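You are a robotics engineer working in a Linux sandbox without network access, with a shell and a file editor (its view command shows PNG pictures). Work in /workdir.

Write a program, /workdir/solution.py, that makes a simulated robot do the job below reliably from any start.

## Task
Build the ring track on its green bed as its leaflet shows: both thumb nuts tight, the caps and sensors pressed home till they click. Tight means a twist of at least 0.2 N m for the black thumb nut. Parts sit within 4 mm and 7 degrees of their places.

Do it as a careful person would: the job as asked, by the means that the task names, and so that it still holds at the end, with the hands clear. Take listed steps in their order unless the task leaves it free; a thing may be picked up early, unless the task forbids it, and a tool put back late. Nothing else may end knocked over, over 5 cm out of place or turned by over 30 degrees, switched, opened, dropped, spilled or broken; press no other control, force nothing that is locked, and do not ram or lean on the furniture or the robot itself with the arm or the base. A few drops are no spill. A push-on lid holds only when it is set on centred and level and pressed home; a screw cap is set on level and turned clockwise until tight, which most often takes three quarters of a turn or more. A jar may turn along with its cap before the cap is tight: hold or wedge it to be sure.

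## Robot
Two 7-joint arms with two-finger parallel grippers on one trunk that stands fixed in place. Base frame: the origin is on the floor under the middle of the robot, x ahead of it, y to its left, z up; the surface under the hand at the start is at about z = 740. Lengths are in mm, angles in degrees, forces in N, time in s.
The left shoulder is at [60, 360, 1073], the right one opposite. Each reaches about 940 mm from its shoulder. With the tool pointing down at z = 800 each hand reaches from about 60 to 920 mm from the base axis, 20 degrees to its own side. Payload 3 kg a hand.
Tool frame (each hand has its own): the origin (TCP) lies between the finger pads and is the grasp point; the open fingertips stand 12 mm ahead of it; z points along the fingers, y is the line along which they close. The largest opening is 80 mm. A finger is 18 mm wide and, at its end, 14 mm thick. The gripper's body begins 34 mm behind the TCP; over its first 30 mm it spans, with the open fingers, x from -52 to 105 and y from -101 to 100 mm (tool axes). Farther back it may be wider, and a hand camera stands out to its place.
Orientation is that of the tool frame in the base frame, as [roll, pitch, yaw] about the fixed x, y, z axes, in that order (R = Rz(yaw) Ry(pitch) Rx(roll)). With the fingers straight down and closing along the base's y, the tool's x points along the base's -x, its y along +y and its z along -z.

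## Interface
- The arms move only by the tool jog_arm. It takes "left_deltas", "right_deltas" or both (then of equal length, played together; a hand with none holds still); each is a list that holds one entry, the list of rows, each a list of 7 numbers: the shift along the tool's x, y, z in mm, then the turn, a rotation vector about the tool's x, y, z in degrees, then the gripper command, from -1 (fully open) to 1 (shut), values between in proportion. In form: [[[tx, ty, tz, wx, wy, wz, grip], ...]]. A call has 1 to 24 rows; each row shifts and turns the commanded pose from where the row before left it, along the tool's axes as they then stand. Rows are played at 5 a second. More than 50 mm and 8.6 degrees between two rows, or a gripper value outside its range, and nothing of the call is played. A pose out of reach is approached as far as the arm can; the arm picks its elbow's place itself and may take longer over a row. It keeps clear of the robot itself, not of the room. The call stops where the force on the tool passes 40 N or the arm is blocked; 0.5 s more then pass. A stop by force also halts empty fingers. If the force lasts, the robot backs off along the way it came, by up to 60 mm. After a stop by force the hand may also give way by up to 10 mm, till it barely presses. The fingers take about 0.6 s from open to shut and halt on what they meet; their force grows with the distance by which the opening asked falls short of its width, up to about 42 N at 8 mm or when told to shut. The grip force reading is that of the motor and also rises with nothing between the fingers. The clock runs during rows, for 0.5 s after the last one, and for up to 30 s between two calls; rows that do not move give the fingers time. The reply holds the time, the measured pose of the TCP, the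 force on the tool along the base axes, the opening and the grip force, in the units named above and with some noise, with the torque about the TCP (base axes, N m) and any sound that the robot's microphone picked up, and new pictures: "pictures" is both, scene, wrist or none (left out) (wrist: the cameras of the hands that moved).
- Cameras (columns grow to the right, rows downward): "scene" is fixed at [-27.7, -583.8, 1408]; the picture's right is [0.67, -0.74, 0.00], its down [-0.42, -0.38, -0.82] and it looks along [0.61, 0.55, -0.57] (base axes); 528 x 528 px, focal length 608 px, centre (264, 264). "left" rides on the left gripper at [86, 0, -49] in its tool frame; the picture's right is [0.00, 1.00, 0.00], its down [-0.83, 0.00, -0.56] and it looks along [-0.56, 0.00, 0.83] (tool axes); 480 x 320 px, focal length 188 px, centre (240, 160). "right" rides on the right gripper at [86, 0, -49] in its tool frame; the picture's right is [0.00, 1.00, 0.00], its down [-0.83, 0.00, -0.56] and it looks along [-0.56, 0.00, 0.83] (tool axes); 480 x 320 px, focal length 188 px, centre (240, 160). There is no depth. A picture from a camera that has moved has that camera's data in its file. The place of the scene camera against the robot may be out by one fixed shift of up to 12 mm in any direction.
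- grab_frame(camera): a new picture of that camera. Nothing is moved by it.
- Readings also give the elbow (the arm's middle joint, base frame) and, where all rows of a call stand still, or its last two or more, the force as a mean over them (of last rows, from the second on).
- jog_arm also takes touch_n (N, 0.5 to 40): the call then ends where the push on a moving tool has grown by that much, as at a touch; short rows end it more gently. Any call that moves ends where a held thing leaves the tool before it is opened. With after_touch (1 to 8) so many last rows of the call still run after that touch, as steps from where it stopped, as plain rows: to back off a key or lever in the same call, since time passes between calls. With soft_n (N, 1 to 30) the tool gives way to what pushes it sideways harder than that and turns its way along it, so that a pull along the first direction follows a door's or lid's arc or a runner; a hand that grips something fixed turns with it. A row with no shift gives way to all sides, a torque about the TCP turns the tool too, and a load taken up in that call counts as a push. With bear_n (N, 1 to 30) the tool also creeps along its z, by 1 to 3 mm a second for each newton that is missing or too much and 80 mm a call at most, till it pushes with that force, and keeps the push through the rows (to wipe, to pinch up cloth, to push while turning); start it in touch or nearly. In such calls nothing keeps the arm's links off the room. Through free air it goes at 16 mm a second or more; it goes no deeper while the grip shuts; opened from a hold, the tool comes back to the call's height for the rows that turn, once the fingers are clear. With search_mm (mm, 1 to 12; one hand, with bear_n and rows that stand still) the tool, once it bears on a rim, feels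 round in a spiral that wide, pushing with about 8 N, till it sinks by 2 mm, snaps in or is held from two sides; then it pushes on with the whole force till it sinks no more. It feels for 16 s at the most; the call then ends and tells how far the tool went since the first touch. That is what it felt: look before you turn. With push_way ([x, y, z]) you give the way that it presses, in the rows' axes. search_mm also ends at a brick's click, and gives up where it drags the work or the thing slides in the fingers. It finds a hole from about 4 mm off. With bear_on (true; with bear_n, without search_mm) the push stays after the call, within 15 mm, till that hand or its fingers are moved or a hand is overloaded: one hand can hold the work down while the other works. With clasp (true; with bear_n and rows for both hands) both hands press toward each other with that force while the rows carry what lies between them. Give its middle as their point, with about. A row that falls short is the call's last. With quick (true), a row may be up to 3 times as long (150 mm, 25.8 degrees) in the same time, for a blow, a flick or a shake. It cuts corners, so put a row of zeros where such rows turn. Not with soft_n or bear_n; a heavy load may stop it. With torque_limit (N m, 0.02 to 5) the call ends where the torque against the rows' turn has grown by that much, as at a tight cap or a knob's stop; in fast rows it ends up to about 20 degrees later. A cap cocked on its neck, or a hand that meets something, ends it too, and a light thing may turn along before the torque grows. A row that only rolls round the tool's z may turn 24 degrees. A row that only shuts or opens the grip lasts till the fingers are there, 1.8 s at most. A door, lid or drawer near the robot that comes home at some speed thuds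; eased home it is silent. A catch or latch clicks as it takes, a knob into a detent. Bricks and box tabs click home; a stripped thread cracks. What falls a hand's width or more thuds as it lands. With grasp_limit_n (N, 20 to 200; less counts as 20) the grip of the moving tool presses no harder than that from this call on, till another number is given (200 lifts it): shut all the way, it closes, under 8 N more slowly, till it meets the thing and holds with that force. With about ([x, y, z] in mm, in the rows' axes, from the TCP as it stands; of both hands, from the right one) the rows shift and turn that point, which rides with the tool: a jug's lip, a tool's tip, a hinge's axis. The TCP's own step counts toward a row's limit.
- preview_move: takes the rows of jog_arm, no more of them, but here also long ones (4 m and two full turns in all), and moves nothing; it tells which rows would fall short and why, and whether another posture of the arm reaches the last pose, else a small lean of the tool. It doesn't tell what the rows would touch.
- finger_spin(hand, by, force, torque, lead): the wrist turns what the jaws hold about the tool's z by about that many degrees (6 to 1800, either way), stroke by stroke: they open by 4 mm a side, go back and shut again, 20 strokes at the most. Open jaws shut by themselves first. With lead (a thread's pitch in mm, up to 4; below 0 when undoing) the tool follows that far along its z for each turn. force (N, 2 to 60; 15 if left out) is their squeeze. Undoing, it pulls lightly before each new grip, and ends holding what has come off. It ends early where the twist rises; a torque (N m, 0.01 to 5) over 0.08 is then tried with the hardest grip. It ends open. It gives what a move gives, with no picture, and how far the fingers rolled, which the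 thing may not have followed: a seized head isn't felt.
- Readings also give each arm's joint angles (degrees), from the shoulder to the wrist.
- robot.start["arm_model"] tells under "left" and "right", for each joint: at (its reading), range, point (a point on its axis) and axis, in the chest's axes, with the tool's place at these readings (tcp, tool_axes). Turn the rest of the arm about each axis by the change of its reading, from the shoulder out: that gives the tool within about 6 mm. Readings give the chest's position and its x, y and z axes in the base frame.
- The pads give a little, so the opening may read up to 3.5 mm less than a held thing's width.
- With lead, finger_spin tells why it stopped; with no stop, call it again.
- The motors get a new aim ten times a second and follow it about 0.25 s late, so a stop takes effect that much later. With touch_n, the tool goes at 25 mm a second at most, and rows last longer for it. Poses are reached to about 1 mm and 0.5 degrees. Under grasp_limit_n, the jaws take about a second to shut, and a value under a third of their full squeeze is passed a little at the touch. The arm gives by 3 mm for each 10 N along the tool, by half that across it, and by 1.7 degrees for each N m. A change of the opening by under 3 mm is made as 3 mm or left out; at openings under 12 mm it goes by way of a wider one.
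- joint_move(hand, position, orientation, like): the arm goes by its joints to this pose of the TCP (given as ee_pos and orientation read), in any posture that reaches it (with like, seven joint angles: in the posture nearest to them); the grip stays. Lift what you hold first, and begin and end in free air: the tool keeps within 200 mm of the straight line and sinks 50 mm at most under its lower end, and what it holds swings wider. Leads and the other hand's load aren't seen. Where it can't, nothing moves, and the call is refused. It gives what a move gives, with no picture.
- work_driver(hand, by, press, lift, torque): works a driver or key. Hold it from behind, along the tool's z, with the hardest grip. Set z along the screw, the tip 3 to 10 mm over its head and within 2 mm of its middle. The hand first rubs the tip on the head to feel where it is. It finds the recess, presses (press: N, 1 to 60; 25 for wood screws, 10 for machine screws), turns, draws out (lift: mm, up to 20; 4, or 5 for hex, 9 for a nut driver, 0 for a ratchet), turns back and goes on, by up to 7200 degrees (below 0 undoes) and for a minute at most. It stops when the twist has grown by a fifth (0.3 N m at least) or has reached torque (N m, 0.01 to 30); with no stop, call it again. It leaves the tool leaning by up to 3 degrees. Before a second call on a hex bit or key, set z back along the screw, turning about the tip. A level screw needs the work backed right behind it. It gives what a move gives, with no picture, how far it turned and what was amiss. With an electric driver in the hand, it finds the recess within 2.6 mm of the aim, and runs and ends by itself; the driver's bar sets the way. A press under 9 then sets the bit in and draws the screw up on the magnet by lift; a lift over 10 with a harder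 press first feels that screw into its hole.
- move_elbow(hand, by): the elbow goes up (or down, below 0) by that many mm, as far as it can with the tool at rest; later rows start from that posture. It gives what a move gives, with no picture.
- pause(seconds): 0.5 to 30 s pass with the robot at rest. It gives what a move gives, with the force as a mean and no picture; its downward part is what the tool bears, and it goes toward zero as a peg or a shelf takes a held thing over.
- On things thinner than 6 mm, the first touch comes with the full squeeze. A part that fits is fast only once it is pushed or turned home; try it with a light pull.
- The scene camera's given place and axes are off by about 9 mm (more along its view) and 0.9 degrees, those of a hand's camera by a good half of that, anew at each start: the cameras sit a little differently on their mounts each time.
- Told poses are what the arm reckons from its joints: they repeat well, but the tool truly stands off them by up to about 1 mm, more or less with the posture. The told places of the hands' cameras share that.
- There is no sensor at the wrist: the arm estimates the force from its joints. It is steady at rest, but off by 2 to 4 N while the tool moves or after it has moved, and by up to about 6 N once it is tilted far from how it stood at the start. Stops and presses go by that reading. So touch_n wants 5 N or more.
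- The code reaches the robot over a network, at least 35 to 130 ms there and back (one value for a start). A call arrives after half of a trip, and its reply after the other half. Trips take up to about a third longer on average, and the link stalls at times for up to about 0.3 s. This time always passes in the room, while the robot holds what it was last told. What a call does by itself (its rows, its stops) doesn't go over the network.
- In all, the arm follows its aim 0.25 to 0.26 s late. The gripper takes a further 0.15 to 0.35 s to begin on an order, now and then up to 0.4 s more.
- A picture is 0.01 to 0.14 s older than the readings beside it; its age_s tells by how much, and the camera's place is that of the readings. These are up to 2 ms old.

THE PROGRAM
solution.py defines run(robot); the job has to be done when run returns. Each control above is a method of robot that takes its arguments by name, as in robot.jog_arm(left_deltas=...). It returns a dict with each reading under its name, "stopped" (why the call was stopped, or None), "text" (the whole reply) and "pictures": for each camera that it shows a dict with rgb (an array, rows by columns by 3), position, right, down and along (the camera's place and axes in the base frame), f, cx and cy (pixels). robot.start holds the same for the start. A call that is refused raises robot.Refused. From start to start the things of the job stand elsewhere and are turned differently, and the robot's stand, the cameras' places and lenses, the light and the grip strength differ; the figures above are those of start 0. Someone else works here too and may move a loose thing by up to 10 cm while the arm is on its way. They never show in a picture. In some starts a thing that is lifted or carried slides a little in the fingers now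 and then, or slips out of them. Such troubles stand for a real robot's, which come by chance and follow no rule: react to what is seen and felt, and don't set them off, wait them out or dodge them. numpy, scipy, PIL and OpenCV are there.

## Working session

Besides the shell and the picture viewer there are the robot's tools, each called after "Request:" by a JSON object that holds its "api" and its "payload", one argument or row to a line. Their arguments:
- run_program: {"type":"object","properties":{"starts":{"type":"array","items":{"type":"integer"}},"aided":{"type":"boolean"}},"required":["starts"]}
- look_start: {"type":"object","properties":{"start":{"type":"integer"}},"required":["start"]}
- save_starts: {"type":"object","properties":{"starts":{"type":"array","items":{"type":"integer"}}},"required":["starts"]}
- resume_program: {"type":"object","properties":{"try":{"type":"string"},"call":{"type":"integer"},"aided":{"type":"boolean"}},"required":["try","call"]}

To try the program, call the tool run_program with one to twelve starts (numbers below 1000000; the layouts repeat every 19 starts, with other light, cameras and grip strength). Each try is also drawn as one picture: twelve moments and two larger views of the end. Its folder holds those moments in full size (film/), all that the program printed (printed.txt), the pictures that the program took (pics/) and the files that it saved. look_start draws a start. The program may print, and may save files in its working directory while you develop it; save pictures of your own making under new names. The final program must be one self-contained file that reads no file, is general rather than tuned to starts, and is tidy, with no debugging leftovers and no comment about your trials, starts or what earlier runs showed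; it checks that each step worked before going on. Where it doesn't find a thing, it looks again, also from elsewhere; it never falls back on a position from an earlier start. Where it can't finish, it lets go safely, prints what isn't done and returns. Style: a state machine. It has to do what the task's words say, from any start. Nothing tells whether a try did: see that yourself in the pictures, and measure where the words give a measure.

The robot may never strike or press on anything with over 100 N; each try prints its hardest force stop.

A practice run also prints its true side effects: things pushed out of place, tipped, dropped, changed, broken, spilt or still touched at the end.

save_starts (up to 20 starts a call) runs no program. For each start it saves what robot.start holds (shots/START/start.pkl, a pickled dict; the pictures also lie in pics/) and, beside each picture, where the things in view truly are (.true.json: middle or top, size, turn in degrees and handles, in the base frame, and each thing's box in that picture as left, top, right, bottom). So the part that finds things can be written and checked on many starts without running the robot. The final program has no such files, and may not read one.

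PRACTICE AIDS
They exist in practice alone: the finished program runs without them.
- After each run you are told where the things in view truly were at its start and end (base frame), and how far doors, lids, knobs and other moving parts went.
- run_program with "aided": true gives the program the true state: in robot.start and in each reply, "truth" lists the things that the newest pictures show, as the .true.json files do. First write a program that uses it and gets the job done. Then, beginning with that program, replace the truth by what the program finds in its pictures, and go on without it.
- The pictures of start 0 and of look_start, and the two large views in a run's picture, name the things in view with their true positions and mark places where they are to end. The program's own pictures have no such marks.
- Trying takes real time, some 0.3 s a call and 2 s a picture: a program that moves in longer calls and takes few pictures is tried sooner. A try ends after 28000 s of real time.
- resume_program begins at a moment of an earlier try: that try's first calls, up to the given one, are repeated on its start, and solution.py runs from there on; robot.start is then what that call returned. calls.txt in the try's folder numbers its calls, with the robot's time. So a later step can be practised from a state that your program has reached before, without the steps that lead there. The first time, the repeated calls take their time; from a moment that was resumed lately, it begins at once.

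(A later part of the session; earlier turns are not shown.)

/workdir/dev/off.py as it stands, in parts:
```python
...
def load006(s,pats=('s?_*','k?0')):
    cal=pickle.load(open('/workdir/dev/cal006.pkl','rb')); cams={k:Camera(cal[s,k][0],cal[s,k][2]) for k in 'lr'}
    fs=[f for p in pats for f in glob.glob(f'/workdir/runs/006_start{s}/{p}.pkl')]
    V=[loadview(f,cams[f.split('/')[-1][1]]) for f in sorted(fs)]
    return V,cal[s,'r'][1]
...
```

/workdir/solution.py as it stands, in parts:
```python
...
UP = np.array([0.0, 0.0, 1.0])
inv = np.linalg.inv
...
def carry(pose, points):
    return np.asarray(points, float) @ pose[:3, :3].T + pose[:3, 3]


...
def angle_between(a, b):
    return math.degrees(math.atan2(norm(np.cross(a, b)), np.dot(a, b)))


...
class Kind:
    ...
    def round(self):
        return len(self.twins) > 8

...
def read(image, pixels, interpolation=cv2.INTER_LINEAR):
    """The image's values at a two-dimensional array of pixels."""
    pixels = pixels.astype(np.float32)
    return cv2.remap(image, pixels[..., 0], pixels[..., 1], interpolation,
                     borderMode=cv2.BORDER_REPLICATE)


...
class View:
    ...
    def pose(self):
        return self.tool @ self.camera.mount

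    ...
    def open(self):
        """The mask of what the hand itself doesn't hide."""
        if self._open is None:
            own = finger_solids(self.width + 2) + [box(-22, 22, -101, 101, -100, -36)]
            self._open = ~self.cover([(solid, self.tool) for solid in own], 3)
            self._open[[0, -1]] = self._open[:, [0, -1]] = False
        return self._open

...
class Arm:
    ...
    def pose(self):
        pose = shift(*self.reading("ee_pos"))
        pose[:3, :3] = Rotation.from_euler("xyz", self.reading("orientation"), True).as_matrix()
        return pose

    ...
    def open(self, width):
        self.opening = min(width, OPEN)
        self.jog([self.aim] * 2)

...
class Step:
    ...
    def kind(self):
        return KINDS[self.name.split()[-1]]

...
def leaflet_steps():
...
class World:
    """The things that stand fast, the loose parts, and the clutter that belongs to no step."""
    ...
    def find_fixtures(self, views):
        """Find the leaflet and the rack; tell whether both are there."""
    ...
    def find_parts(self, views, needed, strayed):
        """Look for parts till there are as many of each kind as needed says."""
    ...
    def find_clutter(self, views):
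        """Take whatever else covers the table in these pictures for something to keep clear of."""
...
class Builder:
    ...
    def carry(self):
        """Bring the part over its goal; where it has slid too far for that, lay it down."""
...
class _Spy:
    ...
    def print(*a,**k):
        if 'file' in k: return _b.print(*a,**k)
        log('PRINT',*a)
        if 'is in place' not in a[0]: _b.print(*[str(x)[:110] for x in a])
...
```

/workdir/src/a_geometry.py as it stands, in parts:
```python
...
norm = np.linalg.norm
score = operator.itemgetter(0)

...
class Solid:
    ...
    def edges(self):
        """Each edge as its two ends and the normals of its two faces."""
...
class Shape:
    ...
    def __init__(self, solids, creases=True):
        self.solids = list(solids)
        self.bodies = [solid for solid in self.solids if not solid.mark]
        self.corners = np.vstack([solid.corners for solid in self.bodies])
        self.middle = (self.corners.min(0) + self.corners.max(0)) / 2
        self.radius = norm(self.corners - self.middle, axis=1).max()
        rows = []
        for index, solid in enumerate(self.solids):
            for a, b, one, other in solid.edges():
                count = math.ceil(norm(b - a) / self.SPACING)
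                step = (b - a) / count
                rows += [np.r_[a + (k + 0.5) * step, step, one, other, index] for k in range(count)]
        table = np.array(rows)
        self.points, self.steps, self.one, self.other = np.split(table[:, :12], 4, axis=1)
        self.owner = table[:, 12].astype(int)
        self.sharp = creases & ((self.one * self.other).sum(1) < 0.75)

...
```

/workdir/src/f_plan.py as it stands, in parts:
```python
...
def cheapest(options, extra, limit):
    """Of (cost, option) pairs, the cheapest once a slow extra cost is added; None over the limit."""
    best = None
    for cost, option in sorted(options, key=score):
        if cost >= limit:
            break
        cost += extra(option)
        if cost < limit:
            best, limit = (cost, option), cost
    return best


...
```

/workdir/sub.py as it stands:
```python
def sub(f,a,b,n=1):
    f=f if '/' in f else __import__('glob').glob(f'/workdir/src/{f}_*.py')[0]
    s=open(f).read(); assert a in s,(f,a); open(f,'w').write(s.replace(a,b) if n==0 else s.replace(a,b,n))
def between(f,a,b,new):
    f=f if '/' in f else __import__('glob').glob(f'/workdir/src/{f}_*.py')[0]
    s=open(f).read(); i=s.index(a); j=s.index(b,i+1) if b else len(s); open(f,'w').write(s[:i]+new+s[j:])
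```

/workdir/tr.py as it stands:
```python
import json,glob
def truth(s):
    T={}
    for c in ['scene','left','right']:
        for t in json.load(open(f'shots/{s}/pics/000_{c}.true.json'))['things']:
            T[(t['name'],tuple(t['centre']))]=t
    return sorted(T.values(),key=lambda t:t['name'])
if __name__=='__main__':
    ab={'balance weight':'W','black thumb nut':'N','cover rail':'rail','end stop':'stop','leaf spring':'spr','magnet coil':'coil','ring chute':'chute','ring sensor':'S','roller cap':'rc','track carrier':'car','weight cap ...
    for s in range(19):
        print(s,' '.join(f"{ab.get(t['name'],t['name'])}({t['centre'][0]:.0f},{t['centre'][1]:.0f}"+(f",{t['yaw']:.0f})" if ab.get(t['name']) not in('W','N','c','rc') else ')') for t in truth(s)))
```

```bash
cd /workdir && cat src/z_machine.py; cat bd; cat build.py; cat lg
```

```text
# ----------------------------------------------------------------------------------------------
# The state machine
# ----------------------------------------------------------------------------------------------

NUT_TORQUE = 0.35
NUT_THREAD = 7.6
SNAP_FORCES = (15, 23, 30)
MOST_TRIES = 14
BED_VIEWS = [(0, -20, 200, 0, 0), (0, -55, 125, 0, -18), (20, 0, 130, 50, 0), (0, 10, 140, 0, 18),
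             (0, 0, 130, -80, 0)]
SURVEY_POINTS = [(-70, 80), (-220, 50), (-220, -170), (-70, -170), (80, -170), (230, -170),
                 (380, -170), (380, 60), (230, 60), (80, 80)]


class State(enum.Enum):
    """Each value names the Builder's method that does the state's work and returns the next."""
    FIND_BED = "find_bed"
    CALIBRATE = "calibrate"
    SURVEY = "survey"
    CHOOSE = "choose"
    SEARCH = "search"
    APPROACH = "approach"
    GRASP = "grasp"
    CARRY = "carry"
    SET_DOWN = "set_down"
    INSERT = "insert"
    PRESS = "press"
    TIGHTEN = "tighten"
    CHECK = "check"
    RECOVER = "recover"
    FINISH = "finish"
    END = None


class Stuck(Exception):
    """The job can't be brought any farther."""


class Builder:
    def __init__(self, robot):
        self.robot = robot
        self.arms = [Arm(robot, "left"), Arm(robot, "right")]
        self.steps = leaflet_steps()
        self.world = self.planner = self.plan = None
        self.final_move = False
        self.lost_at = []
        self.tries = collections.Counter()

    def run(self):
        state = State.FIND_BED
        while state is not State.END:
            try:
                state = getattr(self, state.value)()
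            except (Blocked, self.robot.Refused) as trouble:
                print(f"{state.value}: {trouble}")
                state = State.RECOVER
            except Stuck as trouble:
                print(f"Giving up: {trouble}")
                state = State.FINISH

    # --- helpers ---

    @property
    def step(self):
        return next((step for step in self.steps if not step.done), None)

    @property
    def needed(self):
        return collections.Counter(step.kind.name for step in self.steps if not step.done)

    @property
    def missing(self):
        return [name for name, count in self.needed.items() if len(self.world.stock(KINDS[name])) < count]

    def attempt(self, what, most=MOST_TRIES):
        """Count a try at something within the present step; returns how many went before."""
        self.tries[self.step, what] += 1
        if self.tries[self.step, what] > most:
            raise Stuck(f"too many tries to {what}")
        return self.tries[self.step, what] - 1

    def use(self, arm):
        for other in self.arms:
            if other is not arm and not other.parked:
                self.park(other)
        self.arm = arm
        return arm

    def park(self, arm):
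        home = shift(300, 430 * arm.outward, 1030) @ DOWN
        if self.world:
            self.travel(arm, home)
        else:
            arm.move(home)
        arm.parked = True

    def travel(self, arm, goal):
        load = [self.plan.thing] if arm.holding else []
        solids = self.plan.loaded_hand if load else hand_solids(round(max(arm.width, arm.opening)))
        corners = self.world.obstacles(*load).route(arm, arm.aim, goal, solids)
        if not corners:
            arm.out_of_reach.append(goal)
            raise OutOfReach(f"the {arm.side} arm has no clear way")
        arm.move(*corners)

    def look_at(self, points, yaw=0):
        """Pictures from above these points of the table (in the bed's frame)."""
        views, obstacles = [], self.world.obstacles()
        for x, y in points:
            options = []
            for inward, back, arm in itertools.product((0, 60, 120, 180), (0, 60, 120), self.arms):
                spot = carry(self.world.bed, (x - inward * np.sign(x), y - back, 180))
                tool = shift(*spot) @ turn(z=yaw) @ shift(x=30) @ DOWN
                options.append(((inward + back) / 20 + arm.parked + arm.strain(tool), (arm, tool)))
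            best = cheapest(options, lambda option: 20 * obstacles.crowding(option[1], OPEN), 40)
            if best:
                arm, tool = best[1]
                self.use(arm).opening = OPEN
                with contextlib.suppress(OutOfReach):
                    self.travel(arm, tool)
                views.append(arm.look())
        return views

    def lose(self, *things):
        """These things aren't where they were thought to be."""
        self.lost_at += [carry(inv(self.world.bed), thing.middle)[:2] for thing in things]
        self.world.loose = [thing for thing in self.world.loose if thing not in things]
        return State.SEARCH

    def let_go(self):
        """Open a little and draw back the way the hand came."""
        arm = self.arm
        if arm.opening == 0:
            arm.open(arm.width + 9)
        arm.move(shift(*40 * arm.bed[:3, :3] @ self.plan.way) @ arm.aim, step=15)

    def measure_grip(self):
        """Look at how the part sits in the fingers now. Returns the picture and how sure that is."""
        plan, view = self.plan, self.arm.look()
        if not self.arm.holding:
            raise Blocked(f"the {plan.thing.kind.name} slipped out")
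        finder = Finder([view], self.world.things(plan.thing))
        sure, held = finder.in_hand(plan.thing.kind, inv(plan.grip), inv(plan.first_grip))
        plan.grip = inv(held)
        return view, sure

    # --- getting to know the bench ---

    def find_bed(self):
        shift_x = (0, 120, -60)[self.attempt("find the bed", 3)]
        views = []
        for arm in self.arms:
            arm.move(shift(300 + shift_x, 200 * arm.outward, 1080) @ DOWN)
            views.append(arm.look())
            learn_table_tone(views[-1:], shift(z=TABLE_Z), (450, -250), (750, 250))
        bed = find_bed(views)
        for arm in self.arms:
            arm.bed = bed
        return State.FIND_BED if bed is None else State.CALIBRATE

    def calibrate(self):
        for arm in reversed(self.arms):
            side, views = self.use(arm).outward, []
            inward = unit((arm.shoulder - arm.bed[:3, 3]) * (1, 1, 0))
            for x, y, z, yaw, lean in BED_VIEWS:
                tool = shift(*carry(arm.bed, (x * side, y, z))) @ turn(z=yaw * side) @ DOWN @ turn(y=lean)
                back = min(range(0, 241, 20), key=lambda by: by / 50 + arm.strain(shift(*by * inward) @ tool))
                with contextlib.suppress(OutOfReach):
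                    arm.move(shift(*back * inward) @ tool)
                views.append(arm.look())
            arm.move(views[0].tool)
            learn_table_tone(views, arm.bed, (-200, -150), (200, 130))
            mount, bed, share = calibrate(views, arm.bed)
            if share < 0.45:
                return State.FIND_BED
            arm.camera.mount, arm.bed = mount, bed
        self.world = World(self.arm.bed)
        self.planner = Planner(self.world, self.arms, self.steps)
        return State.SURVEY

    def survey(self):
        views = self.look_at(SURVEY_POINTS, (0, 20, -20, 0)[self.attempt("survey the bench", 4)])
        if not self.world.find_fixtures(views):
            return State.SURVEY
        self.world.find_parts(views, self.needed, strayed=False)
        self.world.find_clutter(views)
        return State.SEARCH if self.missing else State.CHOOSE

    def search(self):
        """Look round where things were lost, or else over the whole bench, each time turned anew."""
        world, step, nearby = self.world, self.step, bool(self.lost_at)
        if nearby:
            self.attempt("find a part again", 30)
            x, y = self.lost_at[-1]
            views = self.look_at([(x - 60, y - 50), (x + 60, y - 50), (x, y + 40)])
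            self.lost_at.pop()
        else:
            yaw = (0, 50, -50, 25)[self.attempt("find the missing parts", 4)]
            views = self.look_at(SURVEY_POINTS, yaw)
        self.lose(*world.forget_moved(views))
        world.find_at(views, step.kind, [world.bed @ step.place], self.needed[step.kind.name], 0.5)
        world.find_parts(views, self.needed, strayed=True)
        world.find_clutter(views)
        if not self.missing:
            self.lost_at = []
        return State.SEARCH if self.missing and (nearby or self.lost_at) else State.CHOOSE

    # --- deciding what to move ---

    def choose(self):
        step = self.step
        if step is None:
            return State.FINISH
        if not self.world.stock(step.kind):
            return State.SEARCH
        early = self.attempt(f"plan for the {step.name}", 60) < 20
        room = early and self.planner.make_room(step)
        direct = not room and self.planner.place(step)
        self.plan, self.final_move = room or direct or self.planner.prepare(step), bool(direct)
        if not self.plan:
            self.attempt(f"find a way to take the {step.name}", 2)
            self.world.clutter = []
            return self.lose(*self.world.stock(step.kind))
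        self.use(self.plan.arm)
        return State.APPROACH if self.within_reach(self.plan) else State.CHOOSE

    def hover_height(self):
        return self.step.travel + 20 if self.final_move else 30

    def within_reach(self, plan):
        """Ask the arm whether it can go all the way; what it can't is barred from later plans."""
        arm, above = plan.arm, shift(z=75) @ plan.pick
        there = self.world.obstacles().route(arm, arm.aim, above, hand_solids(plan.opening))
        if not there or not arm.reaches(there + [plan.pick]):
            arm.out_of_reach.append(plan.pick)
            return False
        onward = self.world.obstacles(plan.thing).route(
            arm, shift(z=35) @ plan.pick, plan.place(self.hover_height()), plan.loaded_hand)
        if not onward or not arm.reaches(there + [plan.pick] + onward + [plan.place()]):
            arm.out_of_reach.append(plan.place())
            return False
        return True

    # --- moving a part ---

    def approach(self):
        """Come down over the part, and see that it and its neighbours are still there."""
        arm, plan, thing, views = self.arm, self.plan, self.plan.thing, []
        self.attempt("take a part", 30)
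        arm.opening = plan.opening
        self.travel(arm, shift(z=75) @ plan.pick)
        for height in (75, 30):
            arm.move(shift(z=height) @ plan.pick, step=25)
            views.append(arm.look())
            finder, before = Finder(views, self.world.things(thing)), thing.pose
            sure, pose = finder.follow(thing.kind, thing.pose, self.world.spread_of(thing))
            if thing.strayed and len(views) > 1:
                spot = shift(*thing.middle[:2], thing.corners[:, 2].min()) @ turn(z=heading(pose[:3, 0]))
                other = finder.settle_anyhow(thing.kind, spot)
                sure, pose = other if other[0] > sure + 0.03 else (sure, pose)
                thing.strayed = False
            if sure < 0.35 or finder.likeness(views[-1:], thing.kind, pose) < 0.1:
                return self.lose(thing)
            expected, thing.pose = plan.pick, pose
            moved = self.world.forget_moved(views[-1:])
            if moved:
                return self.lose(*moved)
            if (angle_between(before[2, :3], pose[2, :3]) > 8 or gap(expected, plan.pick)[1] > 30
                    or self.world.obstacles(thing).clearance(hand_solids(plan.opening), plan.pick) < 0):
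                return State.CHOOSE
        return State.GRASP

    def grasp(self):
        arm, plan, step = self.arm, self.plan, self.step
        flat = np.ptp(plan.thing.corners[:, 2]) < 6
        arm.feel([shift(z=20) @ plan.pick, shift(z=-5 * flat) @ plan.pick], 2 if flat else 4,
                 touch_n=6 if flat else 10)
        if gap(arm.pose, plan.pick)[0] < 5:
            arm.open(0)
            if arm.holding and abs(arm.width - plan.width) < 4 + abs(plan.skew) / 5:
                near_place = norm(plan.thing.middle - carry(arm.bed @ step.place, step.kind.shape.middle)) < 20
                lift = (step.travel + 10) * arm.bed[:3, :3] @ step.way if near_place else 35 * UP
                arm.move(shift(*lift) @ arm.aim, step=15)
                return State.CARRY
            arm.open(plan.opening)
        arm.move(shift(z=50) @ arm.aim, step=15)
        return self.lose(plan.thing)

    def carry(self):
        """Bring the part over its goal; where it has slid too far for that, lay it down."""
        arm, plan = self.arm, self.plan
        _, sure = self.measure_grip()
        if sure < 0.3 or not self.grip_suits():
            return self.put_aside()
        self.travel(arm, plan.place(self.hover_height()))
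        return State.INSERT if self.final_move else State.SET_DOWN

    def grip_suits(self):
        """Whether the part can go to its goal as it now sits in the fingers."""
        plan, tool = self.plan, self.plan.place()
        if self.final_move and self.step.kind.name == "nut":
            if norm(plan.grip[:2, 3]) > 1.5 or norm(lean_of(tool)) > 3:
                return False
        obstacles = self.world.obstacles(plan.thing)
        return (self.arm.strain(tool) < math.inf
                and obstacles.clearance(hand_solids(round(plan.width)), tool) > -1)

    def put_aside(self):
        """Carry the held part to a free spot, to take it anew from there."""
        self.attempt("put a part aside")
        plan = self.planner.lay_down(self.plan)
        if plan:
            self.plan, self.final_move = plan, False
        self.travel(self.arm, self.plan.place(self.hover_height()))
        return State.INSERT if self.final_move else State.SET_DOWN

    def set_down(self):
        arm, plan = self.arm, self.plan
        self.measure_grip()
        arm.feel([plan.place(20), plan.place(-8)], 3, touch_n=6)
        plan.thing.pose = self.world.bed @ plan.goal
        self.let_go()
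        return self.lose(plan.thing)

    # --- fitting a part ---

    def aim_at_base(self, view):
        """The tool's pose with the part at its place, by where the picture shows what it sits on."""
        plan, base = self.plan, self.world.named(self.step.base)
        held = Thing(plan.thing.kind, view.tool @ inv(plan.grip))
        expected = self.arm.bed @ inv(self.world.bed) @ base.pose
        finder = Finder([view], self.world.things(base, plan.thing) + [held])
        sure, pose = finder.refine([view], base.kind, expected, IN_PLACE, (3, 2, 1.5))
        trusted = sure > 0.45 and gap(pose, expected)[0] < 3
        return pose @ inv(expected) @ plan.place() if trusted else plan.place()

    def insert(self):
        """Line the part up, lower it by feel, and see that it has gone on before letting go."""
        arm, plan, step = self.arm, self.plan, self.step
        self.measure_grip()
        if self.attempt(f"fit the {step.name}") % 3 == 2 or not self.grip_suits():
            return self.put_aside()
        arm.move(plan.place(step.travel + 7), step=20)
        seat = self.aim_at_base(self.measure_grip()[0])
        out = arm.bed[:3, :3] @ step.way
        rest = NUT_THREAD if step.kind.name == "nut" else 0

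        def height():
            return (arm.pose[:3, 3] - seat[:3, 3]) @ out - rest

        arm.clicked = False
        arm.feel([shift(*(step.travel + 3) * out) @ seat, shift(*(rest - 3) * out) @ seat], 2, touch_n=6)
        if height() > 3:
            arm.bear(8, -out, min(24, 5 + int(height() / 3)))
        if height() > (1.3 if rest else 3.5):
            arm.bear(10, -out, search_mm=1.5 if rest else 3)
        if step.snaps and height() < 5:
            self.press_home(-out)
        if not arm.clicked:
            self.measure_grip()
            middle = step.kind.shape.middle
            if norm(carry(arm.pose @ inv(plan.grip), middle) - carry(arm.bed @ plan.goal, middle)) > rest + 4.5:
                arm.move(shift(*(self.hover_height() - height()) * out) @ arm.aim, step=10)
                return State.CARRY
        if rest:
            return State.TIGHTEN
        self.let_go()
        return State.CHECK

    def press_home(self, way):
        for force in SNAP_FORCES:
            if not self.arm.clicked:
                self.arm.bear(force, way, 8)

    def press(self):
        """Press a part home with the shut fingertips."""
        arm, step = self.arm, self.step
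        self.attempt(f"press the {step.name} home", 3)
        grip = shift(z=step.kind.shape.corners[:, 2].max() + 12) @ DOWN
        plan = replace(self.plan, cost=0, grip=grip, width=0).aimed(
            step.goals, self.world.obstacles(self.plan.thing))
        if not plan:
            raise Stuck(f"no room to press the {step.name}")
        arm.open(0)
        self.travel(arm, plan.place(25))
        arm.feel([plan.place()], 3, touch_n=6)
        self.press_home(-UP)
        arm.move(shift(z=30) @ arm.aim, step=15)
        arm.open(50)
        return State.CHECK

    def tighten(self):
        arm = self.arm
        self.attempt(f"tighten the {self.step.name}", 8)
        if "torque asked for" not in arm.spin(by=1800, force=20, torque=NUT_TORQUE, lead=1.25):
            return State.TIGHTEN
        self.let_go()
        return State.CHECK

    def check(self):
        """See that the part sits at its place, with the hand clear."""
        arm, step, thing = self.arm, self.step, self.plan.thing
        views = [arm.look()]
        arm.opening = 60
        arm.move(shift(z=25) @ arm.aim)
        views.append(arm.look())
        goal = arm.bed @ self.plan.goal
        sure, pose = Finder(views, self.world.things(thing)).refine(views, step.kind, goal, (2, 2, 3, 1, 1, 1))
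        thing.pose = self.world.bed @ step.place
        if not arm.clicked and (sure < 0.35 or np.greater(gap(pose, goal), (3.5, 6)).any()):
            return self.lose(thing)
        if step.snaps and not arm.clicked:
            return State.PRESS
        print(f"The {step.name} is in place.")
        self.world.loose.remove(thing)
        self.world.fast.append(thing)
        step.done = True
        for each in self.arms:
            each.clicked, each.out_of_reach = False, []
        return State.CHOOSE

    # --- trouble, and the end ---

    def recover(self):
        arm = self.arm
        self.attempt("get past a stop")
        if not self.world:
            return State.FIND_BED
        if not self.world.named("rack"):
            return State.SURVEY
        if arm.opening == 0:
            arm.open(0)
            if not arm.holding:
                self.plan.thing.pose = arm.pose @ inv(self.plan.grip)
                self.lose(self.plan.thing)
                arm.open(20)
        arm.move(shift(z=20) @ arm.aim, step=10)
        return State.CARRY if arm.holding else State.SEARCH if self.lost_at else State.CHOOSE

    def finish(self):
        try:
            if self.arm.holding:
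                self.arm.feel([shift(z=-200) @ self.arm.aim], 4, touch_n=6)
                self.let_go()
            if self.world:
                self.look_at([(0, -170)])
        except (Blocked, self.robot.Refused) as trouble:
            print(f"finish: {trouble}")
        undone = [step.name for step in self.steps if not step.done]
        print("Not done: " + ", ".join(undone) if undone else "The ring track is built.")
        return State.END


def run(robot):
    Builder(robot).run()
#!/bin/bash
# dev build: ./bd [resume=RUN:CALL] [until=left_nut] [drop=0.3] [kinds=nut,cap]
cd /workdir; python build.py dev/hook.py
python - "$@" <<'PY'
import sys
c={}
for a in sys.argv[1:]:
    k,v=a.split('=')
    c[k]={'resume':lambda v:'/workdir/runs/%s/state%s.pkl'%tuple(v.split(':')),'drop':float,'kinds':lambda v:v.split(','),'until':lambda v:v.replace('_',' ')}[k](v)
open('solution.py','a').write(f'_CFG.update({c})\n')
PY
import sys,glob
# usage: build.py [extra files...]   (final: no arguments)
pat='src/[a-y]_*.py' if any('exp' in a for a in sys.argv[1:]) else 'src/*.py'
s=''.join(open(f).read() for f in sorted(glob.glob(pat))+sys.argv[1:]).rstrip()+'\n'
compile(s,'solution.py','exec'); open('solution.py','w').write(s); print(len(s.split('\n')),'lines')
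#!/bin/bash
# usage: lg start [from-pattern] : brief log of the latest run of a start
d=$(ls -d /workdir/runs/*$1 | tail -1); echo $d
sed -n "/${2:-STEP}/,\$p" $d/log.txt | grep -v -E '^   (view|#.* w [0-9.]+$|#.*touch_n=10$)' | cut -c1-420
```

```bash
cd /workdir && sed -i 's/^score = operator.itemgetter(0)/by_first = operator.itemgetter(0)/; s/key=score/key=by_first/g' src/*.py && grep -n "by_first" src/*.py | wc -l && cat dev/hook.py && cat dev/off.py && cat dev/t_plan.py && python -m pyflakes --version; python -m pylint --version; ls dev
```

```text
14


# ---- dev hook
import pickle as _pk, time as _time, os as _os
np.set_printoptions(suppress=True,linewidth=200,precision=1)
_LOG=open('log.txt','w'); _J=open('joints.txt','w'); _N=[0]; _CALLS=[0]
def log(*a): print(*a,file=_LOG,flush=True)
def six(T): return np.r_[T[:3,3],turn_of(T)]
def _extra(r): return [l.replace('the force on the tool changed by as much as was asked','TOUCH').split('; the commanded pose')[0] for l in r['text'].split('\n') if l and not l.startswith(('left_','right_','chest','t:','left joints','right joints','picture','pics/')) and '.png' not in l]
class _Spy:
    def __init__(s,r): s._r=r
    def __getattr__(s,n):
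        f=getattr(s._r,n)
        if n in('start','Refused'): return f
        def g(**k):
            _CALLS[0]+=1; r=f(**k); side=k.get('hand') or ('left' if 'left_deltas' in k else 'right')
            if side+'_ee_pos' in r:
                _J.write(' '.join(map(str,[_CALLS[0],int(side=='left'),*r[side+'_ee_pos'],*r[side+'_orientation'],*r[side+'_joint angles']]))+'\n'); _J.flush()
                log(f"   #{_CALLS[0]} {n[:3]} {side[0]} t{r['t']:.0f}",np.array(r[side+'_ee_pos']),'F',np.array(r[side+'_ft_force']),'w',r[side+'_grip_width'],*[f'{a}={b}' for a,b in k.items() if a not in(side+'_deltas','pictures','push_way','hand')],*_extra(r))
            elif 'fall short' in r['text']: log(f'   #{_CALLS[0]}',n,r['text'][:200])
            return r
        return g
_look=Arm.look
def _look2(self):
    v=_look(self); _N[0]+=1; v.name=str(_N[0]); v.truth=self.reply.get('truth'); log('   view',v.name)
    _pk.dump(dict(self.reply['pictures'][self.side],tp=v.tool[:3,3],tR=v.tool[:3,:3],w=v.width,side=self.side,mount=self.camera.mount,tone=self.camera.table_tone,truth=self.reply.get('truth')),open(f'v{_N[0]}.pkl','wb'))
    return v
Arm.look=_look2
_run=run
def run(robot):
    for c in('left','right'):
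        if c not in robot.start['pictures']: robot.start['pictures'][c]=robot.grab_frame(camera=c)['pictures'][c]
    try: _run(_Spy(robot))
    except BaseException:
        import traceback; log(traceback.format_exc()); raise
if 'Builder' in globals():
    import builtins as _b
    def print(*a,**k):
        if 'file' in k: return _b.print(*a,**k)
        log('PRINT',*a)
        if 'is in place' not in a[0]: _b.print(*[str(x)[:110] for x in a])
    def _wrap(cls,name,after):
        f=getattr(cls,name)
        def g(self,*a,**k):
            t=_time.process_time(); r=f(self,*a,**k); after(self,r,_time.process_time()-t,*a); return r
        setattr(cls,name,g)
    _REC=[]
    def _rec(views,kind,pose):
        _REC.extend((v.name,kind.name,pose) for v in views); _pk.dump(_REC,open('rec.pkl','wb'))
    _NM={'weight':'balance weight','nut':'black thumb nut','rail':'cover rail','stop':'end stop','coil':'magnet coil','chute':'ring chute','carrier':'track carrier','cap':'weight cap','spring':'leaf spring','sensor':'ring sensor'}
    def _tr(v,k,held):
        m=carry(v.tool@held,k.shape.middle); t=min([t for t in v.truth or [] if t['name']==_NM[k.name]],key=lambda t:norm(t['centre']-m),default=None)
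        if not t: return ''
        c=carry(inv(v.tool),t['centre']); return f"true {c.round()} tilt {t.get('tilt')} err {(carry(held,k.shape.middle)-c).round()}"
    def _dump(b):
        w=b.world; L=lambda ts:[(t.kind.name,t.pose) for t in ts]
        _pk.dump(dict(bed=w.bed,beds=[a.bed for a in b.arms],cams=[(a.camera.mount,a.camera.table_tone) for a in b.arms],aims=[a.aim for a in b.arms],parked=[a.parked for a in b.arms],arm=b.arms.index(b.arm),fast=L(w.fast),loose=L(w.loose),clutter=[(np.ptp(t.kind.shape.corners,axis=0),t.pose) for t in w.clutter],done=[s.done for s in b.steps],lost=b.lost_at),open(f'state{_CALLS[0]}.pkl','wb'))
    def _state(n):
        f=getattr(Builder,n)
        def g(self):
            log('STATE',n,self.step and self.step.name,'call',_CALLS[0])
            if n in('choose','search'): _dump(self)
            t=_time.process_time(); r=f(self); t=_time.process_time()-t
            w=self.world; uv=lambda t:carry(inv(w.bed),t.middle).round()
            if n=='choose' and self.step and self.plan and r is not State.SEARCH: p=self.plan; log('plan',p.thing.kind.name,uv(p.thing),'final' if self.final_move else f'ASIDE to {p.goal[:2,3]}',p.arm.side,f'cost {p.cost:.1f} leans {norm(lean_of(p.pick)):.0f} {norm(lean_of(p.place())):.0f}',p.grip[:3,3],'' if r is State.APPROACH else 'UNREACHABLE',f'{t:.0f}s')
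            if n in('survey','search'): log('found',*[f'{t.kind.name}{uv(t)}'+(f' tilt{angle_between(t.pose[:3,2],UP):.0f}' if n=='search' else '') for t in w.loose[-(15 if n=='survey' else 1):]],'missing',self.missing,'clutter',*[uv(t)[:2] for t in w.clutter if uv(t)[0]<390],f'{t:.0f}s')
            return r
        setattr(Builder,n,g)
    for _s in State:
        if _s.value: _state(_s.value)
    _wrap(Finder,'in_hand',lambda s,r,t,k,h,*a:(log(f'inhand {r[0]:.2f}',six(r[1]@inv(h)),_tr(s.views[0],k,r[1])),_rec(s.views,k,s.views[0].tool@r[1])))
    _wrap(Finder,'follow',lambda s,r,t,k,p,*a:(log(f'follow {k.name} {r[0]:.2f}',six(inv(p)@r[1])),_rec(s.views[-1:],k,r[1])))
    _wrap(Finder,'refine',lambda s,r,t,v,k,p,sp=None,*a:sp not in(None,ON_LEVEL,IN_SLOT,ASKEW) and (log(f'{"base" if sp==IN_PLACE else "refine"} {k.name} {r[0]:.2f}',six(inv(p)@r[1])),_rec(v[:1],k,r[1])))
    def _aim(s,r,t,v): log('seat',r[:3,3],'shift',r[:3,3]-s.plan.place()[:3,3])
    _wrap(Builder,'aim_at_base',_aim)
    _CFG=dict(resume=None,drop=0,kinds=None)
    _init=Builder.__init__
    def _init2(self,robot):
        if not _CFG['resume']: return _init(self,robot)
        st=_pk.load(open(_CFG['resume'],'rb')); _init(self,robot); w=self.world=World(st['bed']); self.planner=Planner(w,self.arms,self.steps)
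        w.fast=[Thing(KINDS[k],T) for k,T in st['fast']]; w.loose=[Thing(KINDS[k],T) for k,T in st['loose']]
        for t,f in zip(w.loose,st.get('strayed',[])): t.strayed=f
        w.clutter=[Thing(fixture('clutter',Shape([block(s[0],s[1],0,22)])),T) for s,T in st['clutter']]
        for i,a in enumerate(self.arms): a.bed=st['beds'][i]; a.camera=Camera(*st['cams'][i]); a.aim=st['aims'][i]; a.parked=st['parked'][i]; a.opening=a.width
        self.arm=self.arms[st['arm']]; self.lost_at=st['lost']
        for s,d in zip(self.steps,st['done']): s.done=d
        self.find_bed=lambda: State.SEARCH if self.lost_at else State.CHOOSE
        _CALLS[0]=int(re.search(r'state(\d+)',_CFG['resume'])[1])+2
        if _CFG.get('until'):
            ch=self.choose
            self.choose=lambda: State.END if next(s for s in self.steps if s.name==_CFG['until']).done else ch()
    Builder.__init__=_init2
    _travel=Builder.travel; _DROPPED=set()
    def _travel2(self,arm,goal):
        if arm.holding and self.final_move and self.step not in _DROPPED:
            _DROPPED.add(self.step); rng=np.random.default_rng(int(abs(goal[0,3]*1000)))
            if rng.random()<_CFG['drop'] and (not _CFG['kinds'] or self.step.kind.name in _CFG['kinds']):
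                c=self.world.obstacles(self.plan.thing).route(arm,arm.aim,goal,self.plan.loaded_hand); P=arm.path([arm.aim]+c); P=P[:max(1,int(len(P)*rng.uniform(.1,.7)))]
                for i in range(0,len(P),24): arm.jog(P[i:i+24])
                log('INJECT drop',self.step.name,carry(inv(arm.bed),arm.aim[:3,3]).round()); arm.open(arm.width+8); arm.open(0); raise Blocked('injected drop')
        return _travel(self,arm,goal)
    Builder.travel=_travel2
import os; os.environ['OMP_NUM_THREADS']='1'; os.environ['OPENBLAS_NUM_THREADS']='1'
import glob,pickle,sys,time,json
for f in sorted(glob.glob('/workdir/src/[a-y]_*.py')): exec(compile(open(f).read(),f,'exec'))
sys.path.insert(0,'/workdir'); os.chdir('/workdir')
from tr import truth
np.set_printoptions(suppress=True,linewidth=170,precision=2)
MOUNT=np.eye(4); MOUNT[:3,:3]=Rotation.from_euler('xyz',[-34.2,0,90],degrees=True).as_matrix(); MOUNT[:3,3]=[86,0,-49]
def loadview(f,cam):
    p=pickle.load(open(f,'rb')); T=np.eye(4); T[:3,:3]=p['tR']; T[:3,3]=p['tp']; v=View(p,cam,T,p['w']); v.name=f.split('/')[-1][:-4]; v.truth=p.get('truth'); return v
def true_bed(s):
    sp=max([t for t in truth(s%19) if t['name']=='leaf spring'],key=lambda t:t['centre'][0]); return shift(sp['centre'][0]+22,sp['centre'][1]+180,740)@turn(z=-90)
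def draw(v,items,sc=3,crop=True,gamma=.75,pad=8,label=None):
    im=(255*(v.rgb[:,:,::-1]/255.)**gamma).astype(np.uint8); im=cv2.resize(im,None,fx=sc,fy=sc,interpolation=cv2.INTER_CUBIC); U=[np.zeros((0,2))]
    for shape,T in items:
        i,u,n,w=v.edge_points(shape,inv(v.pose)@T); U.append(u)
        for q in (u+.5)*sc-.5: cv2.circle(im,tuple((q*16).astype(int)),8,(255,0,255),-1,cv2.LINE_AA,4)
    U=np.vstack(U)
    if crop and len(U):
        a=(np.maximum(U.min(0)-pad,0)*sc).astype(int); b=((U.max(0)+pad)*sc).astype(int); im=im[a[1]:b[1],a[0]:b[0]]
    im=np.ascontiguousarray(im[::-1,::-1]); cv2.putText(im,v.name if label is None else label,(3,12),0,.45,(0,0,255),1)
    return im
def sheet(name,ims,W=1700):
    rows=[];cur=[]
    for im in ims:
        if cur and sum(c.shape[1] for c in cur)+im.shape[1]>W: rows.append(cur);cur=[]
        cur.append(im[:,:W])
    rows.append(cur); out=[]
    W=max(sum(c.shape[1] for c in r) for r in rows)
    for r in rows:
        h=max(c.shape[0] for c in r); r=np.hstack([cv2.copyMakeBorder(c,0,h-c.shape[0],0,0,0) for c in r]); out.append(cv2.copyMakeBorder(r,0,0,0,W-r.shape[1],0))
    cv2.imwrite(f'/workdir/v/{name}.png',np.vstack(out))
NAMES={'balance weight':'WEIGHT','black thumb nut':'NUT','cover rail':'RAIL','end stop':'STOP','magnet coil':'COIL','ring chute':'CHUTE','track carrier':'CARRIER','weight cap':'CAP','leaf spring':'SPRING','ring sensor':'SENSOR'}
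def load006(s,pats=('s?_*','k?0')):
    cal=pickle.load(open('/workdir/dev/cal006.pkl','rb')); cams={k:Camera(cal[s,k][0],cal[s,k][2]) for k in 'lr'}
    fs=[f for p in pats for f in glob.glob(f'/workdir/runs/006_start{s}/{p}.pkl')]
    V=[loadview(f,cams[f.split('/')[-1][1]]) for f in sorted(fs)]
    return V,cal[s,'r'][1]
def rv(run,n):
    f=glob.glob(f'/workdir/runs/*{run}/v{n}.pkl'); f=sorted(f)[-1]; p=pickle.load(open(f,'rb')); return loadview(f,Camera(p['mount'],p['tone']))
def six(T): return np.r_[T[:3,3],turn_of(T)]
# offline planning of whole jobs. usage: t_plan.py layouts... [rN = random moves seed]
exec(open('/workdir/dev/off.py').read())
NM={k:v.lower() for k,v in NAMES.items()}
class R: pass
def make(s,seed=None):
    r=R(); r.start=pickle.load(open(f'shots/{s}/start.pkl','rb')); arms=[Arm(r,'left'),Arm(r,'right')]; bed=true_bed(s); w=World(bed); rng=np.random.default_rng(s if seed is None else seed)
    for a in arms: a.bed=bed; a.aim=shift(300,430*a.outward,1030)@DOWN
    lf=[t for t in truth(s) if 'ring track leaflet' in t['name']]
    L=shift(lf[0]['centre'][0]-95,lf[0]['centre'][1],740)@turn(z=lf[0]['yaw']) if lf else bed@shift(0,160)
    w.fast+=[Thing(KINDS['leaflet'],L),Thing(KINDS['rack'],bed@shift(178,0))]
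    for t in truth(s):
        if t['name'] in NM:
            k=KINDS[NM[t['name']]]; spot=shift(*t['centre'][:2],740)@turn(z=t['yaw']+(90 if k.name=='sensor' else 0))
            w.loose.append(Thing(k,shift(z=6)@spot if k.name=='spring' else k.lying(spot,k.ways_up[0])))
    steps=leaflet_steps()
    def drop(k,c,rad,tumble=False):
        while True:
            p=c+rng.uniform(-rad,rad,2); T=k.lying(bed@shift(*p)@turn(z=rng.uniform(0,360)),k.ways_up[rng.integers(len(k.ways_up)) if tumble and k.name!='rail' else 0]); C=carry(inv(bed)@T,k.shape.corners)[:,:2]
            if (C>BENCH_LOW).all() and (C<(430,230)).all() and w.obstacles().clearance(k.shape.bodies,T)>3: w.loose.append(Thing(k,T)); return
            rad+=.2
    for n,c in collections.Counter(st.kind.name for st in steps).items():
        while len(w.stock(KINDS[n]))<c: drop(KINDS[n],np.array([50,0]),250)
    return w,arms,steps,drop,rng
def job(s,seed=None,verbose=False):
    w,arms,steps,drop,rng=make(s,seed); P=Planner(w,arms,steps); t0=time.time(); out=[]; uv=lambda p:str(carry(inv(w.bed),p)[:2].round().astype(int).tolist())
    for st in steps:
        fell=seed is not None and rng.random()<.3
        if fell:
            t=w.stock(st.kind)[0]; w.loose.remove(t); drop(t.kind,carry(inv(w.bed),t.middle)[:2]*rng.uniform(.3,1),50,True)
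        for i in range(12):
            t1=time.time(); room=P.make_room(st); direct=not room and P.place(st); p=room or direct or P.prepare(st)
            if not p: out.append(f'STUCK {st.name} '+' '.join(uv(t.middle)+f't{angle_between(t.pose[:3,2],UP):.0f} h{heading(t.pose[:3,2] if t.pose[2,2]<.9 else t.pose[:3,0]):.0f}' for t in w.stock(st.kind))+f' {time.time()-t1:.0f}s'); direct=True; th=w.stock(st.kind)[0]
            else:
                th=p.thing; a=p.arm; r1=w.obstacles().route(a,a.aim,shift(z=75)@p.pick,hand_solids(p.opening)); r2=w.obstacles(th).route(a,shift(z=35)@p.pick,p.place(st.travel+20 if direct else 30),p.loaded_hand)
                if not(r1 and r2): out.append(f'noroute{1 if not r1 else 2} {th.kind.name}{uv(th.middle)}'); a.out_of_reach.append(p.pick if not r1 else p.place()); continue
                if verbose or not direct or p.cost>20: out.append(f"{'room' if room else 'place' if direct else 'prep'}:{th.kind.name}{uv(th.middle)}t{angle_between(th.pose[:3,2],UP):.0f} c{p.cost:.0f} L{norm(lean_of(p.pick)):.0f}/{norm(lean_of(p.place())):.0f} {time.time()-t1:.0f}s")
            if direct: w.loose.remove(th); w.fast.append(Thing(st.kind,w.bed@st.place)); st.done=True; break
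            k=th.kind; wu=min(k.ways_up,key=lambda u:k.tilt_between(u,p.goal)); g=p.goal; best=min(((wu@tw)[2,:3] for tw in k.twins),key=lambda u:angle_between(u,g[2,:3])); up=g[:3,:3]@best
            Rr=turn(*unit(np.cross(up,UP))*angle_between(up,UP))@g; Rr[:3,3]=0; m=carry(g,k.shape.middle); w.loose.remove(th); w.loose.append(Thing(k,w.bed@k.lying(shift(*m[:2]),Rr)))
        else: out.append('LOOP '+st.name); th=w.stock(st.kind)[0]; w.loose.remove(th); w.fast.append(Thing(st.kind,w.bed@st.place)); st.done=True
        for a in arms: a.out_of_reach=[]
    print(s,seed or '',f'{time.time()-t0:.0f}s',' | '.join(out),flush=True)
if __name__=='__main__':
    for a in sys.argv[1:]: job(*map(int,a.split(':')))
ba.py
base.py
cal006.pkl
exp1.py
exp2.py
fitcore.py
heights.py
hook.py
m1.py
off.py
poses006.pkl
rec.py
slides.py
t2.py
t3.py
t_cal.py
t_col.py
t_find.py
t_hand.py
t_pick.py
t_plan.py
tones006.pkl
worlds006.pkl
python3.13: No module named pyflakes
python3.13: No module named pylint
```

```bash
cd /workdir && cat > dev/lint.py <<'E'
import symtable,builtins,ast,re
src=open('/workdir/solution.py').read().split('# ---- dev hook')[0]
top=symtable.symtable(src,'s','exec'); G={s.get_name() for s in top.get_symbols() if s.is_assigned() or s.is_imported() or s.is_namespace()}
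def walk(t,path):
    for s in t.get_symbols():
        n=s.get_name()
        if t.get_type().value=='function' and s.is_local() and n in G: print('shadows',n,path,t.get_lineno())
        if s.is_global() and s.is_referenced() and n not in G and not hasattr(builtins,n): print('UNDEFINED',n,path)
    for c in t.get_children(): walk(c,path+'.'+c.get_name())
walk(top,'')
tree=ast.parse(src)
names=[n.name for n in ast.walk(tree) if isinstance(n,(ast.FunctionDef,ast.ClassDef))]+list(G)
names+=[n.attr for n in ast.walk(tree) if isinstance(n,ast.Attribute) and isinstance(n.ctx,ast.Store)]
for n in sorted(set(names)):
    if len(re.findall(r'\b'+n+r'\b',src))<2 and not n.startswith('__'): print('unused',n)
for f in ast.walk(tree):
    if isinstance(f,ast.FunctionDef):
        st={n.id for n in ast.walk(f) if isinstance(n,ast.Name) and isinstance(n.ctx,ast.Store)}|{a.arg for a in f.args.args}; ld={n.id for n in ast.walk(f) if isinstance(n,ast.Name) and isinstance(n.ctx,ast.Load)}
        for n in st-ld-{'_','self'}: print('unused local',n,f.name)
L=[i+1 for i,l in enumerate(src.split('\n')) if len(l)>110]; print('lines>110:',L)
E
./bd && python dev/lint.py
cat > /tmp/smoke.py <<'E'
exec(open('/workdir/dev/off.py').read())
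for s in (3,):
  V,bed=load006(s)
  need=collections.Counter(st.kind.name for st in leaflet_steps())
  for strayed in (False,True):
    w=World(bed); t=time.time(); print(w.find_fixtures(V)); w.find_parts(V,need,strayed); w.find_clutter(V)
    print(s,strayed,len(w.loose),f'{time.time()-t:.0f}s',*[f'{t.kind.name}{carry(inv(bed),t.middle).round()} t{angle_between(t.pose[:3,2],UP):.0f}' for t in w.loose])
E
ls runs | grep 006 | head -30; python /tmp/smoke.py
```

```text
2115 lines
shadows x .shift 27
shadows y .shift 27
shadows x .turn 33
shadows y .turn 33
shadows x .rectangle 133
shadows y .rectangle 133
shadows x .circle 143
shadows y .circle 143
shadows x .rod 156
shadows y .rod 156
shadows height .hole 160
shadows solid .Shape.__init__ 169
shadows solid .Shape.seen_from 186
shadows x .socket 206
shadows height .through 236
shadows x .Kind.lying 290
shadows y .Kind.lying 290
shadows solid .bodies_of 313
shadows height .spins 317
shadows height .pinches_at 323
shadows x .pinches_at 323
shadows solid .finger_solids 389
shadows height .View.ground 442
shadows solid .View.outline 449
shadows solid .View.cover 461
shadows solid .View.open 471
shadows solid .View.edge_points 502
shadows x .fit_edges 538
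shadows height .Grid.points 578
shadows height .Grid.gather 584
shadows x .calibrate 636
shadows x .calibrate.bed_at 643
shadows x .calibrate.place 646
shadows kind .Finder.match 685
shadows solid .Finder.match 685
shadows kind .Finder.best_views 711
shadows kind .Finder.likeness 723
shadows kind .Finder.slide 736
shadows kind .Finder.refine 749
shadows x .Finder.refine 749
shadows x .Finder.refine.at 753
shadows x .Finder.refine.lambda 757
shadows kind .Finder.follow 761
shadows kind .Finder.in_hand 767
shadows x .Finder.in_hand 767
shadows x .Finder.in_hand.refined 773
shadows x .Finder.in_hand.refined.lambda 775
shadows kind .Finder.spots 791
shadows solid .Finder.spots 791
shadows kind .Finder.settle 807
shadows kind .Finder.climb 822
shadows kind .Finder.settle_anyhow 835
shadows kind .Finder.find 848
shadows solid .propped.genexpr 867
shadows solid .overlap.genexpr 876
shadows x .find_leaflet 879
shadows y .find_leaflet 879
shadows solid .Obstacles.__init__ 1082
shadows solid .Obstacles.clearance 1088
shadows height .Obstacles.crowding 1104
shadows height .Obstacles.route 1113
shadows height .Plan.place 1162
shadows solid .Plan.loaded_hand 1166
shadows kind .grips_of 1204
shadows solid .grips_of.genexpr 1223
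shadows kind .World.stock 1340
shadows height .World.grid 1346
shadows kind .World.spread_of 1349
shadows kind .World.find_at 1373
shadows height .World.find_parts 1382
shadows kind .World.find_parts.genexpr 1390
shadows x .World.find_clutter 1396
shadows y .World.find_clutter 1396
shadows solid .World.free_spots 1414
shadows x .World.free_spots 1414
shadows y .World.free_spots 1414
shadows kind .World.rests 1430
shadows kind .Planner.goals_on 1471
shadows kind .Planner.cost_from 1481
shadows x .Builder.look_at 1663
shadows y .Builder.look_at 1663
shadows x .Builder.calibrate 1718
shadows y .Builder.calibrate 1718
shadows x .Builder.search 1746
shadows y .Builder.search 1746
shadows height .Builder.approach 1803
shadows height .Builder.insert 1894
unused owner
lines>110: [855, 1523, 1838, 1919, 1965]
006_start100
006_start101
006_start102
006_start103
006_start104
006_start95
006_start96
006_start97
006_start98
006_start99Traceback (most recent call last):
  File "/tmp/smoke.py", line 3, in <module>
    V,bed=load006(s)
          ~~~~~~~^^^
  File "<string>", line 34, in load006
KeyError: (3, 'l')
```

```bash
cd /workdir && sed -i "s/if t.get_type().value=='function' and s.is_local() and n in G:/if t.get_type().value=='function' and s.is_local() and n in G-{'x','y','kind','solid','height'}:/" dev/lint.py && python - <<'E'
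from sub import *
sub('a','''        for index, solid in enumerate(self.solids):
            for a, b, one, other in solid.edges():
                count = math.ceil(norm(b - a) / self.SPACING)
                step = (b - a) / count
                rows += [np.r_[a + (k + 0.5) * step, step, one, other, index] for k in range(count)]
        table = np.array(rows)
        self.points, self.steps, self.one, self.other = np.split(table[:, :12], 4, axis=1)
        self.owner = table[:, 12].astype(int)
''','''        for solid in self.solids:
            for a, b, one, other in solid.edges():
                count = math.ceil(norm(b - a) / self.SPACING)
                step = (b - a) / count
                rows += [np.r_[a + (k + 0.5) * step, step, one, other] for k in range(count)]
        self.points, self.steps, self.one, self.other = np.split(np.array(rows), 4, axis=1)
''')
E
./bd; python dev/lint.py; sed -i 's/for s in (3,)/for s in (98,)/' /tmp/smoke.py; python /tmp/smoke.py
```

```text
2113 lines
lines>110: [853, 1521, 1836, 1917, 1963]
True
98 False 15 7s spring[177. -70.  40.] t3 spring[180. -22.  40.] t0 rail[-324.   16.    4.] t0 chute[-247.   37.   10.] t0 carrier[-152.  -79.   27.] t0 coil[309. 114.  20.] t0 nut[252. -11.   8.] t0 weight[29. 82.  9.] t0 nut[133. 114.   9.] t0 weight[ 107. -164.    9.] t0 cap[ 168. -128.    6.] t0 sensor[-61.  98.   8.] t90 sensor[354.  54.   8.] t90 stop[326. -70.   7.] t0 cap[ -48. -107.    6.] t0
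True
98 True 15 35s spring[177. -70.  40.] t3 spring[180. -22.  40.] t0 rail[-324.   16.    4.] t0 chute[-247.   37.   10.] t0 carrier[-152.  -79.   27.] t0 coil[309. 114.  20.] t0 nut[252. -11.   8.] t0 weight[29. 82.  9.] t0 nut[133. 114.   9.] t0 weight[ 107. -164.    9.] t0 cap[ 168. -128.    6.] t0 sensor[-61.  98.   8.] t90 sensor[354.  54.   8.] t90 stop[326. -70.   7.] t0 cap[ -48. -107.    6.] t0
```

Request:
{"api": "run_program", "payload": {
  "starts": [98,99],
  "aided": true
}}

```text
start 98: the program ran to its end; ended at 1180 s after 521 calls; force stops 0; side effects: none; picture: runs/019_start98/film.png
truly, at the start (base frame, mm): leaf spring middle [574.0, -36.0, 780.0], turned -90.0 degrees; leaf spring middle [622.0, -40.0, 780.0], turned -90.0 degrees; magnet coil middle [759.0, -169.0, 760.0], turned 155.0 degrees; balance weight middle [726.0, 111.0, 749.0], turned -153.0 degrees; balance weight middle [480.0, 33.0, 749.0], turned -176.0 degrees; track carrier middle [565.0, 293.0, 768.0], turned 1.0 degrees; ring chute middle [680.0, 387.0, 750.0], turned 1.0 degrees; cover rail middle [660.0, 464.0, 744.0], turned -3.0 degrees; end stop middle [575.0, -187.0, 747.0], turned -60.0 degrees; weight cap middle [537.0, 188.0, 746.0], turned 162.0 degrees; weight cap middle [516.0, -28.0, 746.0], turned -109.0 degrees; black thumb nut middle [758.0, 8.0, 749.0], turned -160.0 degrees; black thumb nut middle [633.0, -112.0, 749.0], turned -27.0 degrees; ring sensor middle [742.0, 201.0, 748.0], turned -71.0 degrees; ring sensor middle [699.0, -215.0, 748.0], turned 44.0 degrees; roller cap middle [579.0, -267.0, 746.0], turned -90.0 degrees
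truly, at the end (base frame, mm): leaf spring middle [644.0, 87.0, 797.0], turned -90.0 degrees; leaf spring middle [644.0, 193.0, 797.0], turned -90.0 degrees; magnet coil middle [644.0, 140.0, 780.0], turned 90.0 degrees; balance weight middle [644.0, 46.0, 769.0], turned -63.0 degrees; balance weight middle [644.0, 234.0, 769.0], turned -85.0 degrees; track carrier middle [645.0, 132.0, 843.0], turned -90.0 degrees; ring chute middle [644.0, 129.0, 854.0], turned -90.0 degrees; cover rail middle [645.0, 138.0, 858.0], turned -90.0 degrees; end stop middle [644.0, 32.0, 860.0], turned -90.0 degrees; weight cap middle [644.0, 234.0, 786.0], turned 119.0 degrees; weight cap middle [644.0, 46.0, 786.0], turned -153.0 degrees; black thumb nut middle [655.0, 96.0, 871.0], turned -118.0 degrees; black thumb nut middle [655.0, 168.0, 871.0], turned 3.0 degrees; ring sensor middle [637.0, 60.0, 871.0], turned -45.0 degrees; ring sensor middle [637.0, 217.0, 871.0], turned 50.0 degrees; ring track leaflet middle [906.0, 140.0, 873.0], turned -90.0 degrees
The ring track is built.

start 99: the program ran to its end; ended at 1691 s after 481 calls; force stops 0; side effects: none; picture: runs/019_start99/film.png
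truly, at the start (base frame, mm): leaf spring middle [574.0, -36.0, 780.0], turned -90.0 degrees; leaf spring middle [622.0, -40.0, 780.0], turned -90.0 degrees; magnet coil middle [835.0, -129.0, 760.0], turned 67.0 degrees; balance weight middle [563.0, 67.0, 749.0], turned -178.0 degrees; balance weight middle [621.0, -135.0, 749.0], turned -97.0 degrees; track carrier middle [508.0, 239.0, 768.0], turned -126.0 degrees; ring chute middle [639.0, 372.0, 750.0], turned -5.0 degrees; cover rail middle [625.0, 459.0, 744.0], turned -5.0 degrees; end stop middle [487.0, 45.0, 747.0], turned 141.0 degrees; weight cap middle [634.0, -84.0, 746.0], turned 28.0 degrees; weight cap middle [485.0, -88.0, 746.0], turned -113.0 degrees; black thumb nut middle [719.0, 88.0, 749.0], turned -15.0 degrees; black thumb nut middle [690.0, -2.0, 749.0], turned 32.0 degrees; ring sensor middle [511.0, 135.0, 748.0], turned -56.0 degrees; ring sensor middle [723.0, 144.0, 748.0], turned 75.0 degrees; bending roller middle [509.0, -277.0, 747.0], turned -90.0 degrees
truly, at the end (base frame, mm): leaf spring middle [644.0, 87.0, 797.0], turned -90.0 degrees; leaf spring middle [644.0, 193.0, 797.0], turned -90.0 degrees; magnet coil middle [644.0, 140.0, 780.0], turned 90.0 degrees; balance weight middle [644.0, 234.0, 769.0], turned -102.0 degrees; balance weight middle [644.0, 46.0, 769.0], turned -126.0 degrees; track carrier middle [645.0, 132.0, 843.0], turned -90.0 degrees; ring chute middle [644.0, 130.0, 854.0], turned -90.0 degrees; cover rail middle [645.0, 139.0, 858.0], turned -90.0 degrees; end stop middle [645.0, 32.0, 860.0], turned 90.0 degrees; weight cap middle [644.0, 46.0, 786.0], turned 45.0 degrees; weight cap middle [644.0, 234.0, 786.0], turned -137.0 degrees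; black thumb nut middle [655.0, 168.0, 871.0], turned -36.0 degrees; black thumb nut middle [655.0, 96.0, 871.0], turned 120.0 degrees; ring sensor middle [637.0, 61.0, 872.0], turned -81.0 degrees; ring sensor middle [637.0, 218.0, 871.0], turned 30.0 degrees; ring track leaflet middle [896.0, 189.0, 873.0], turned -89.0 degrees
The ring track is built.
```

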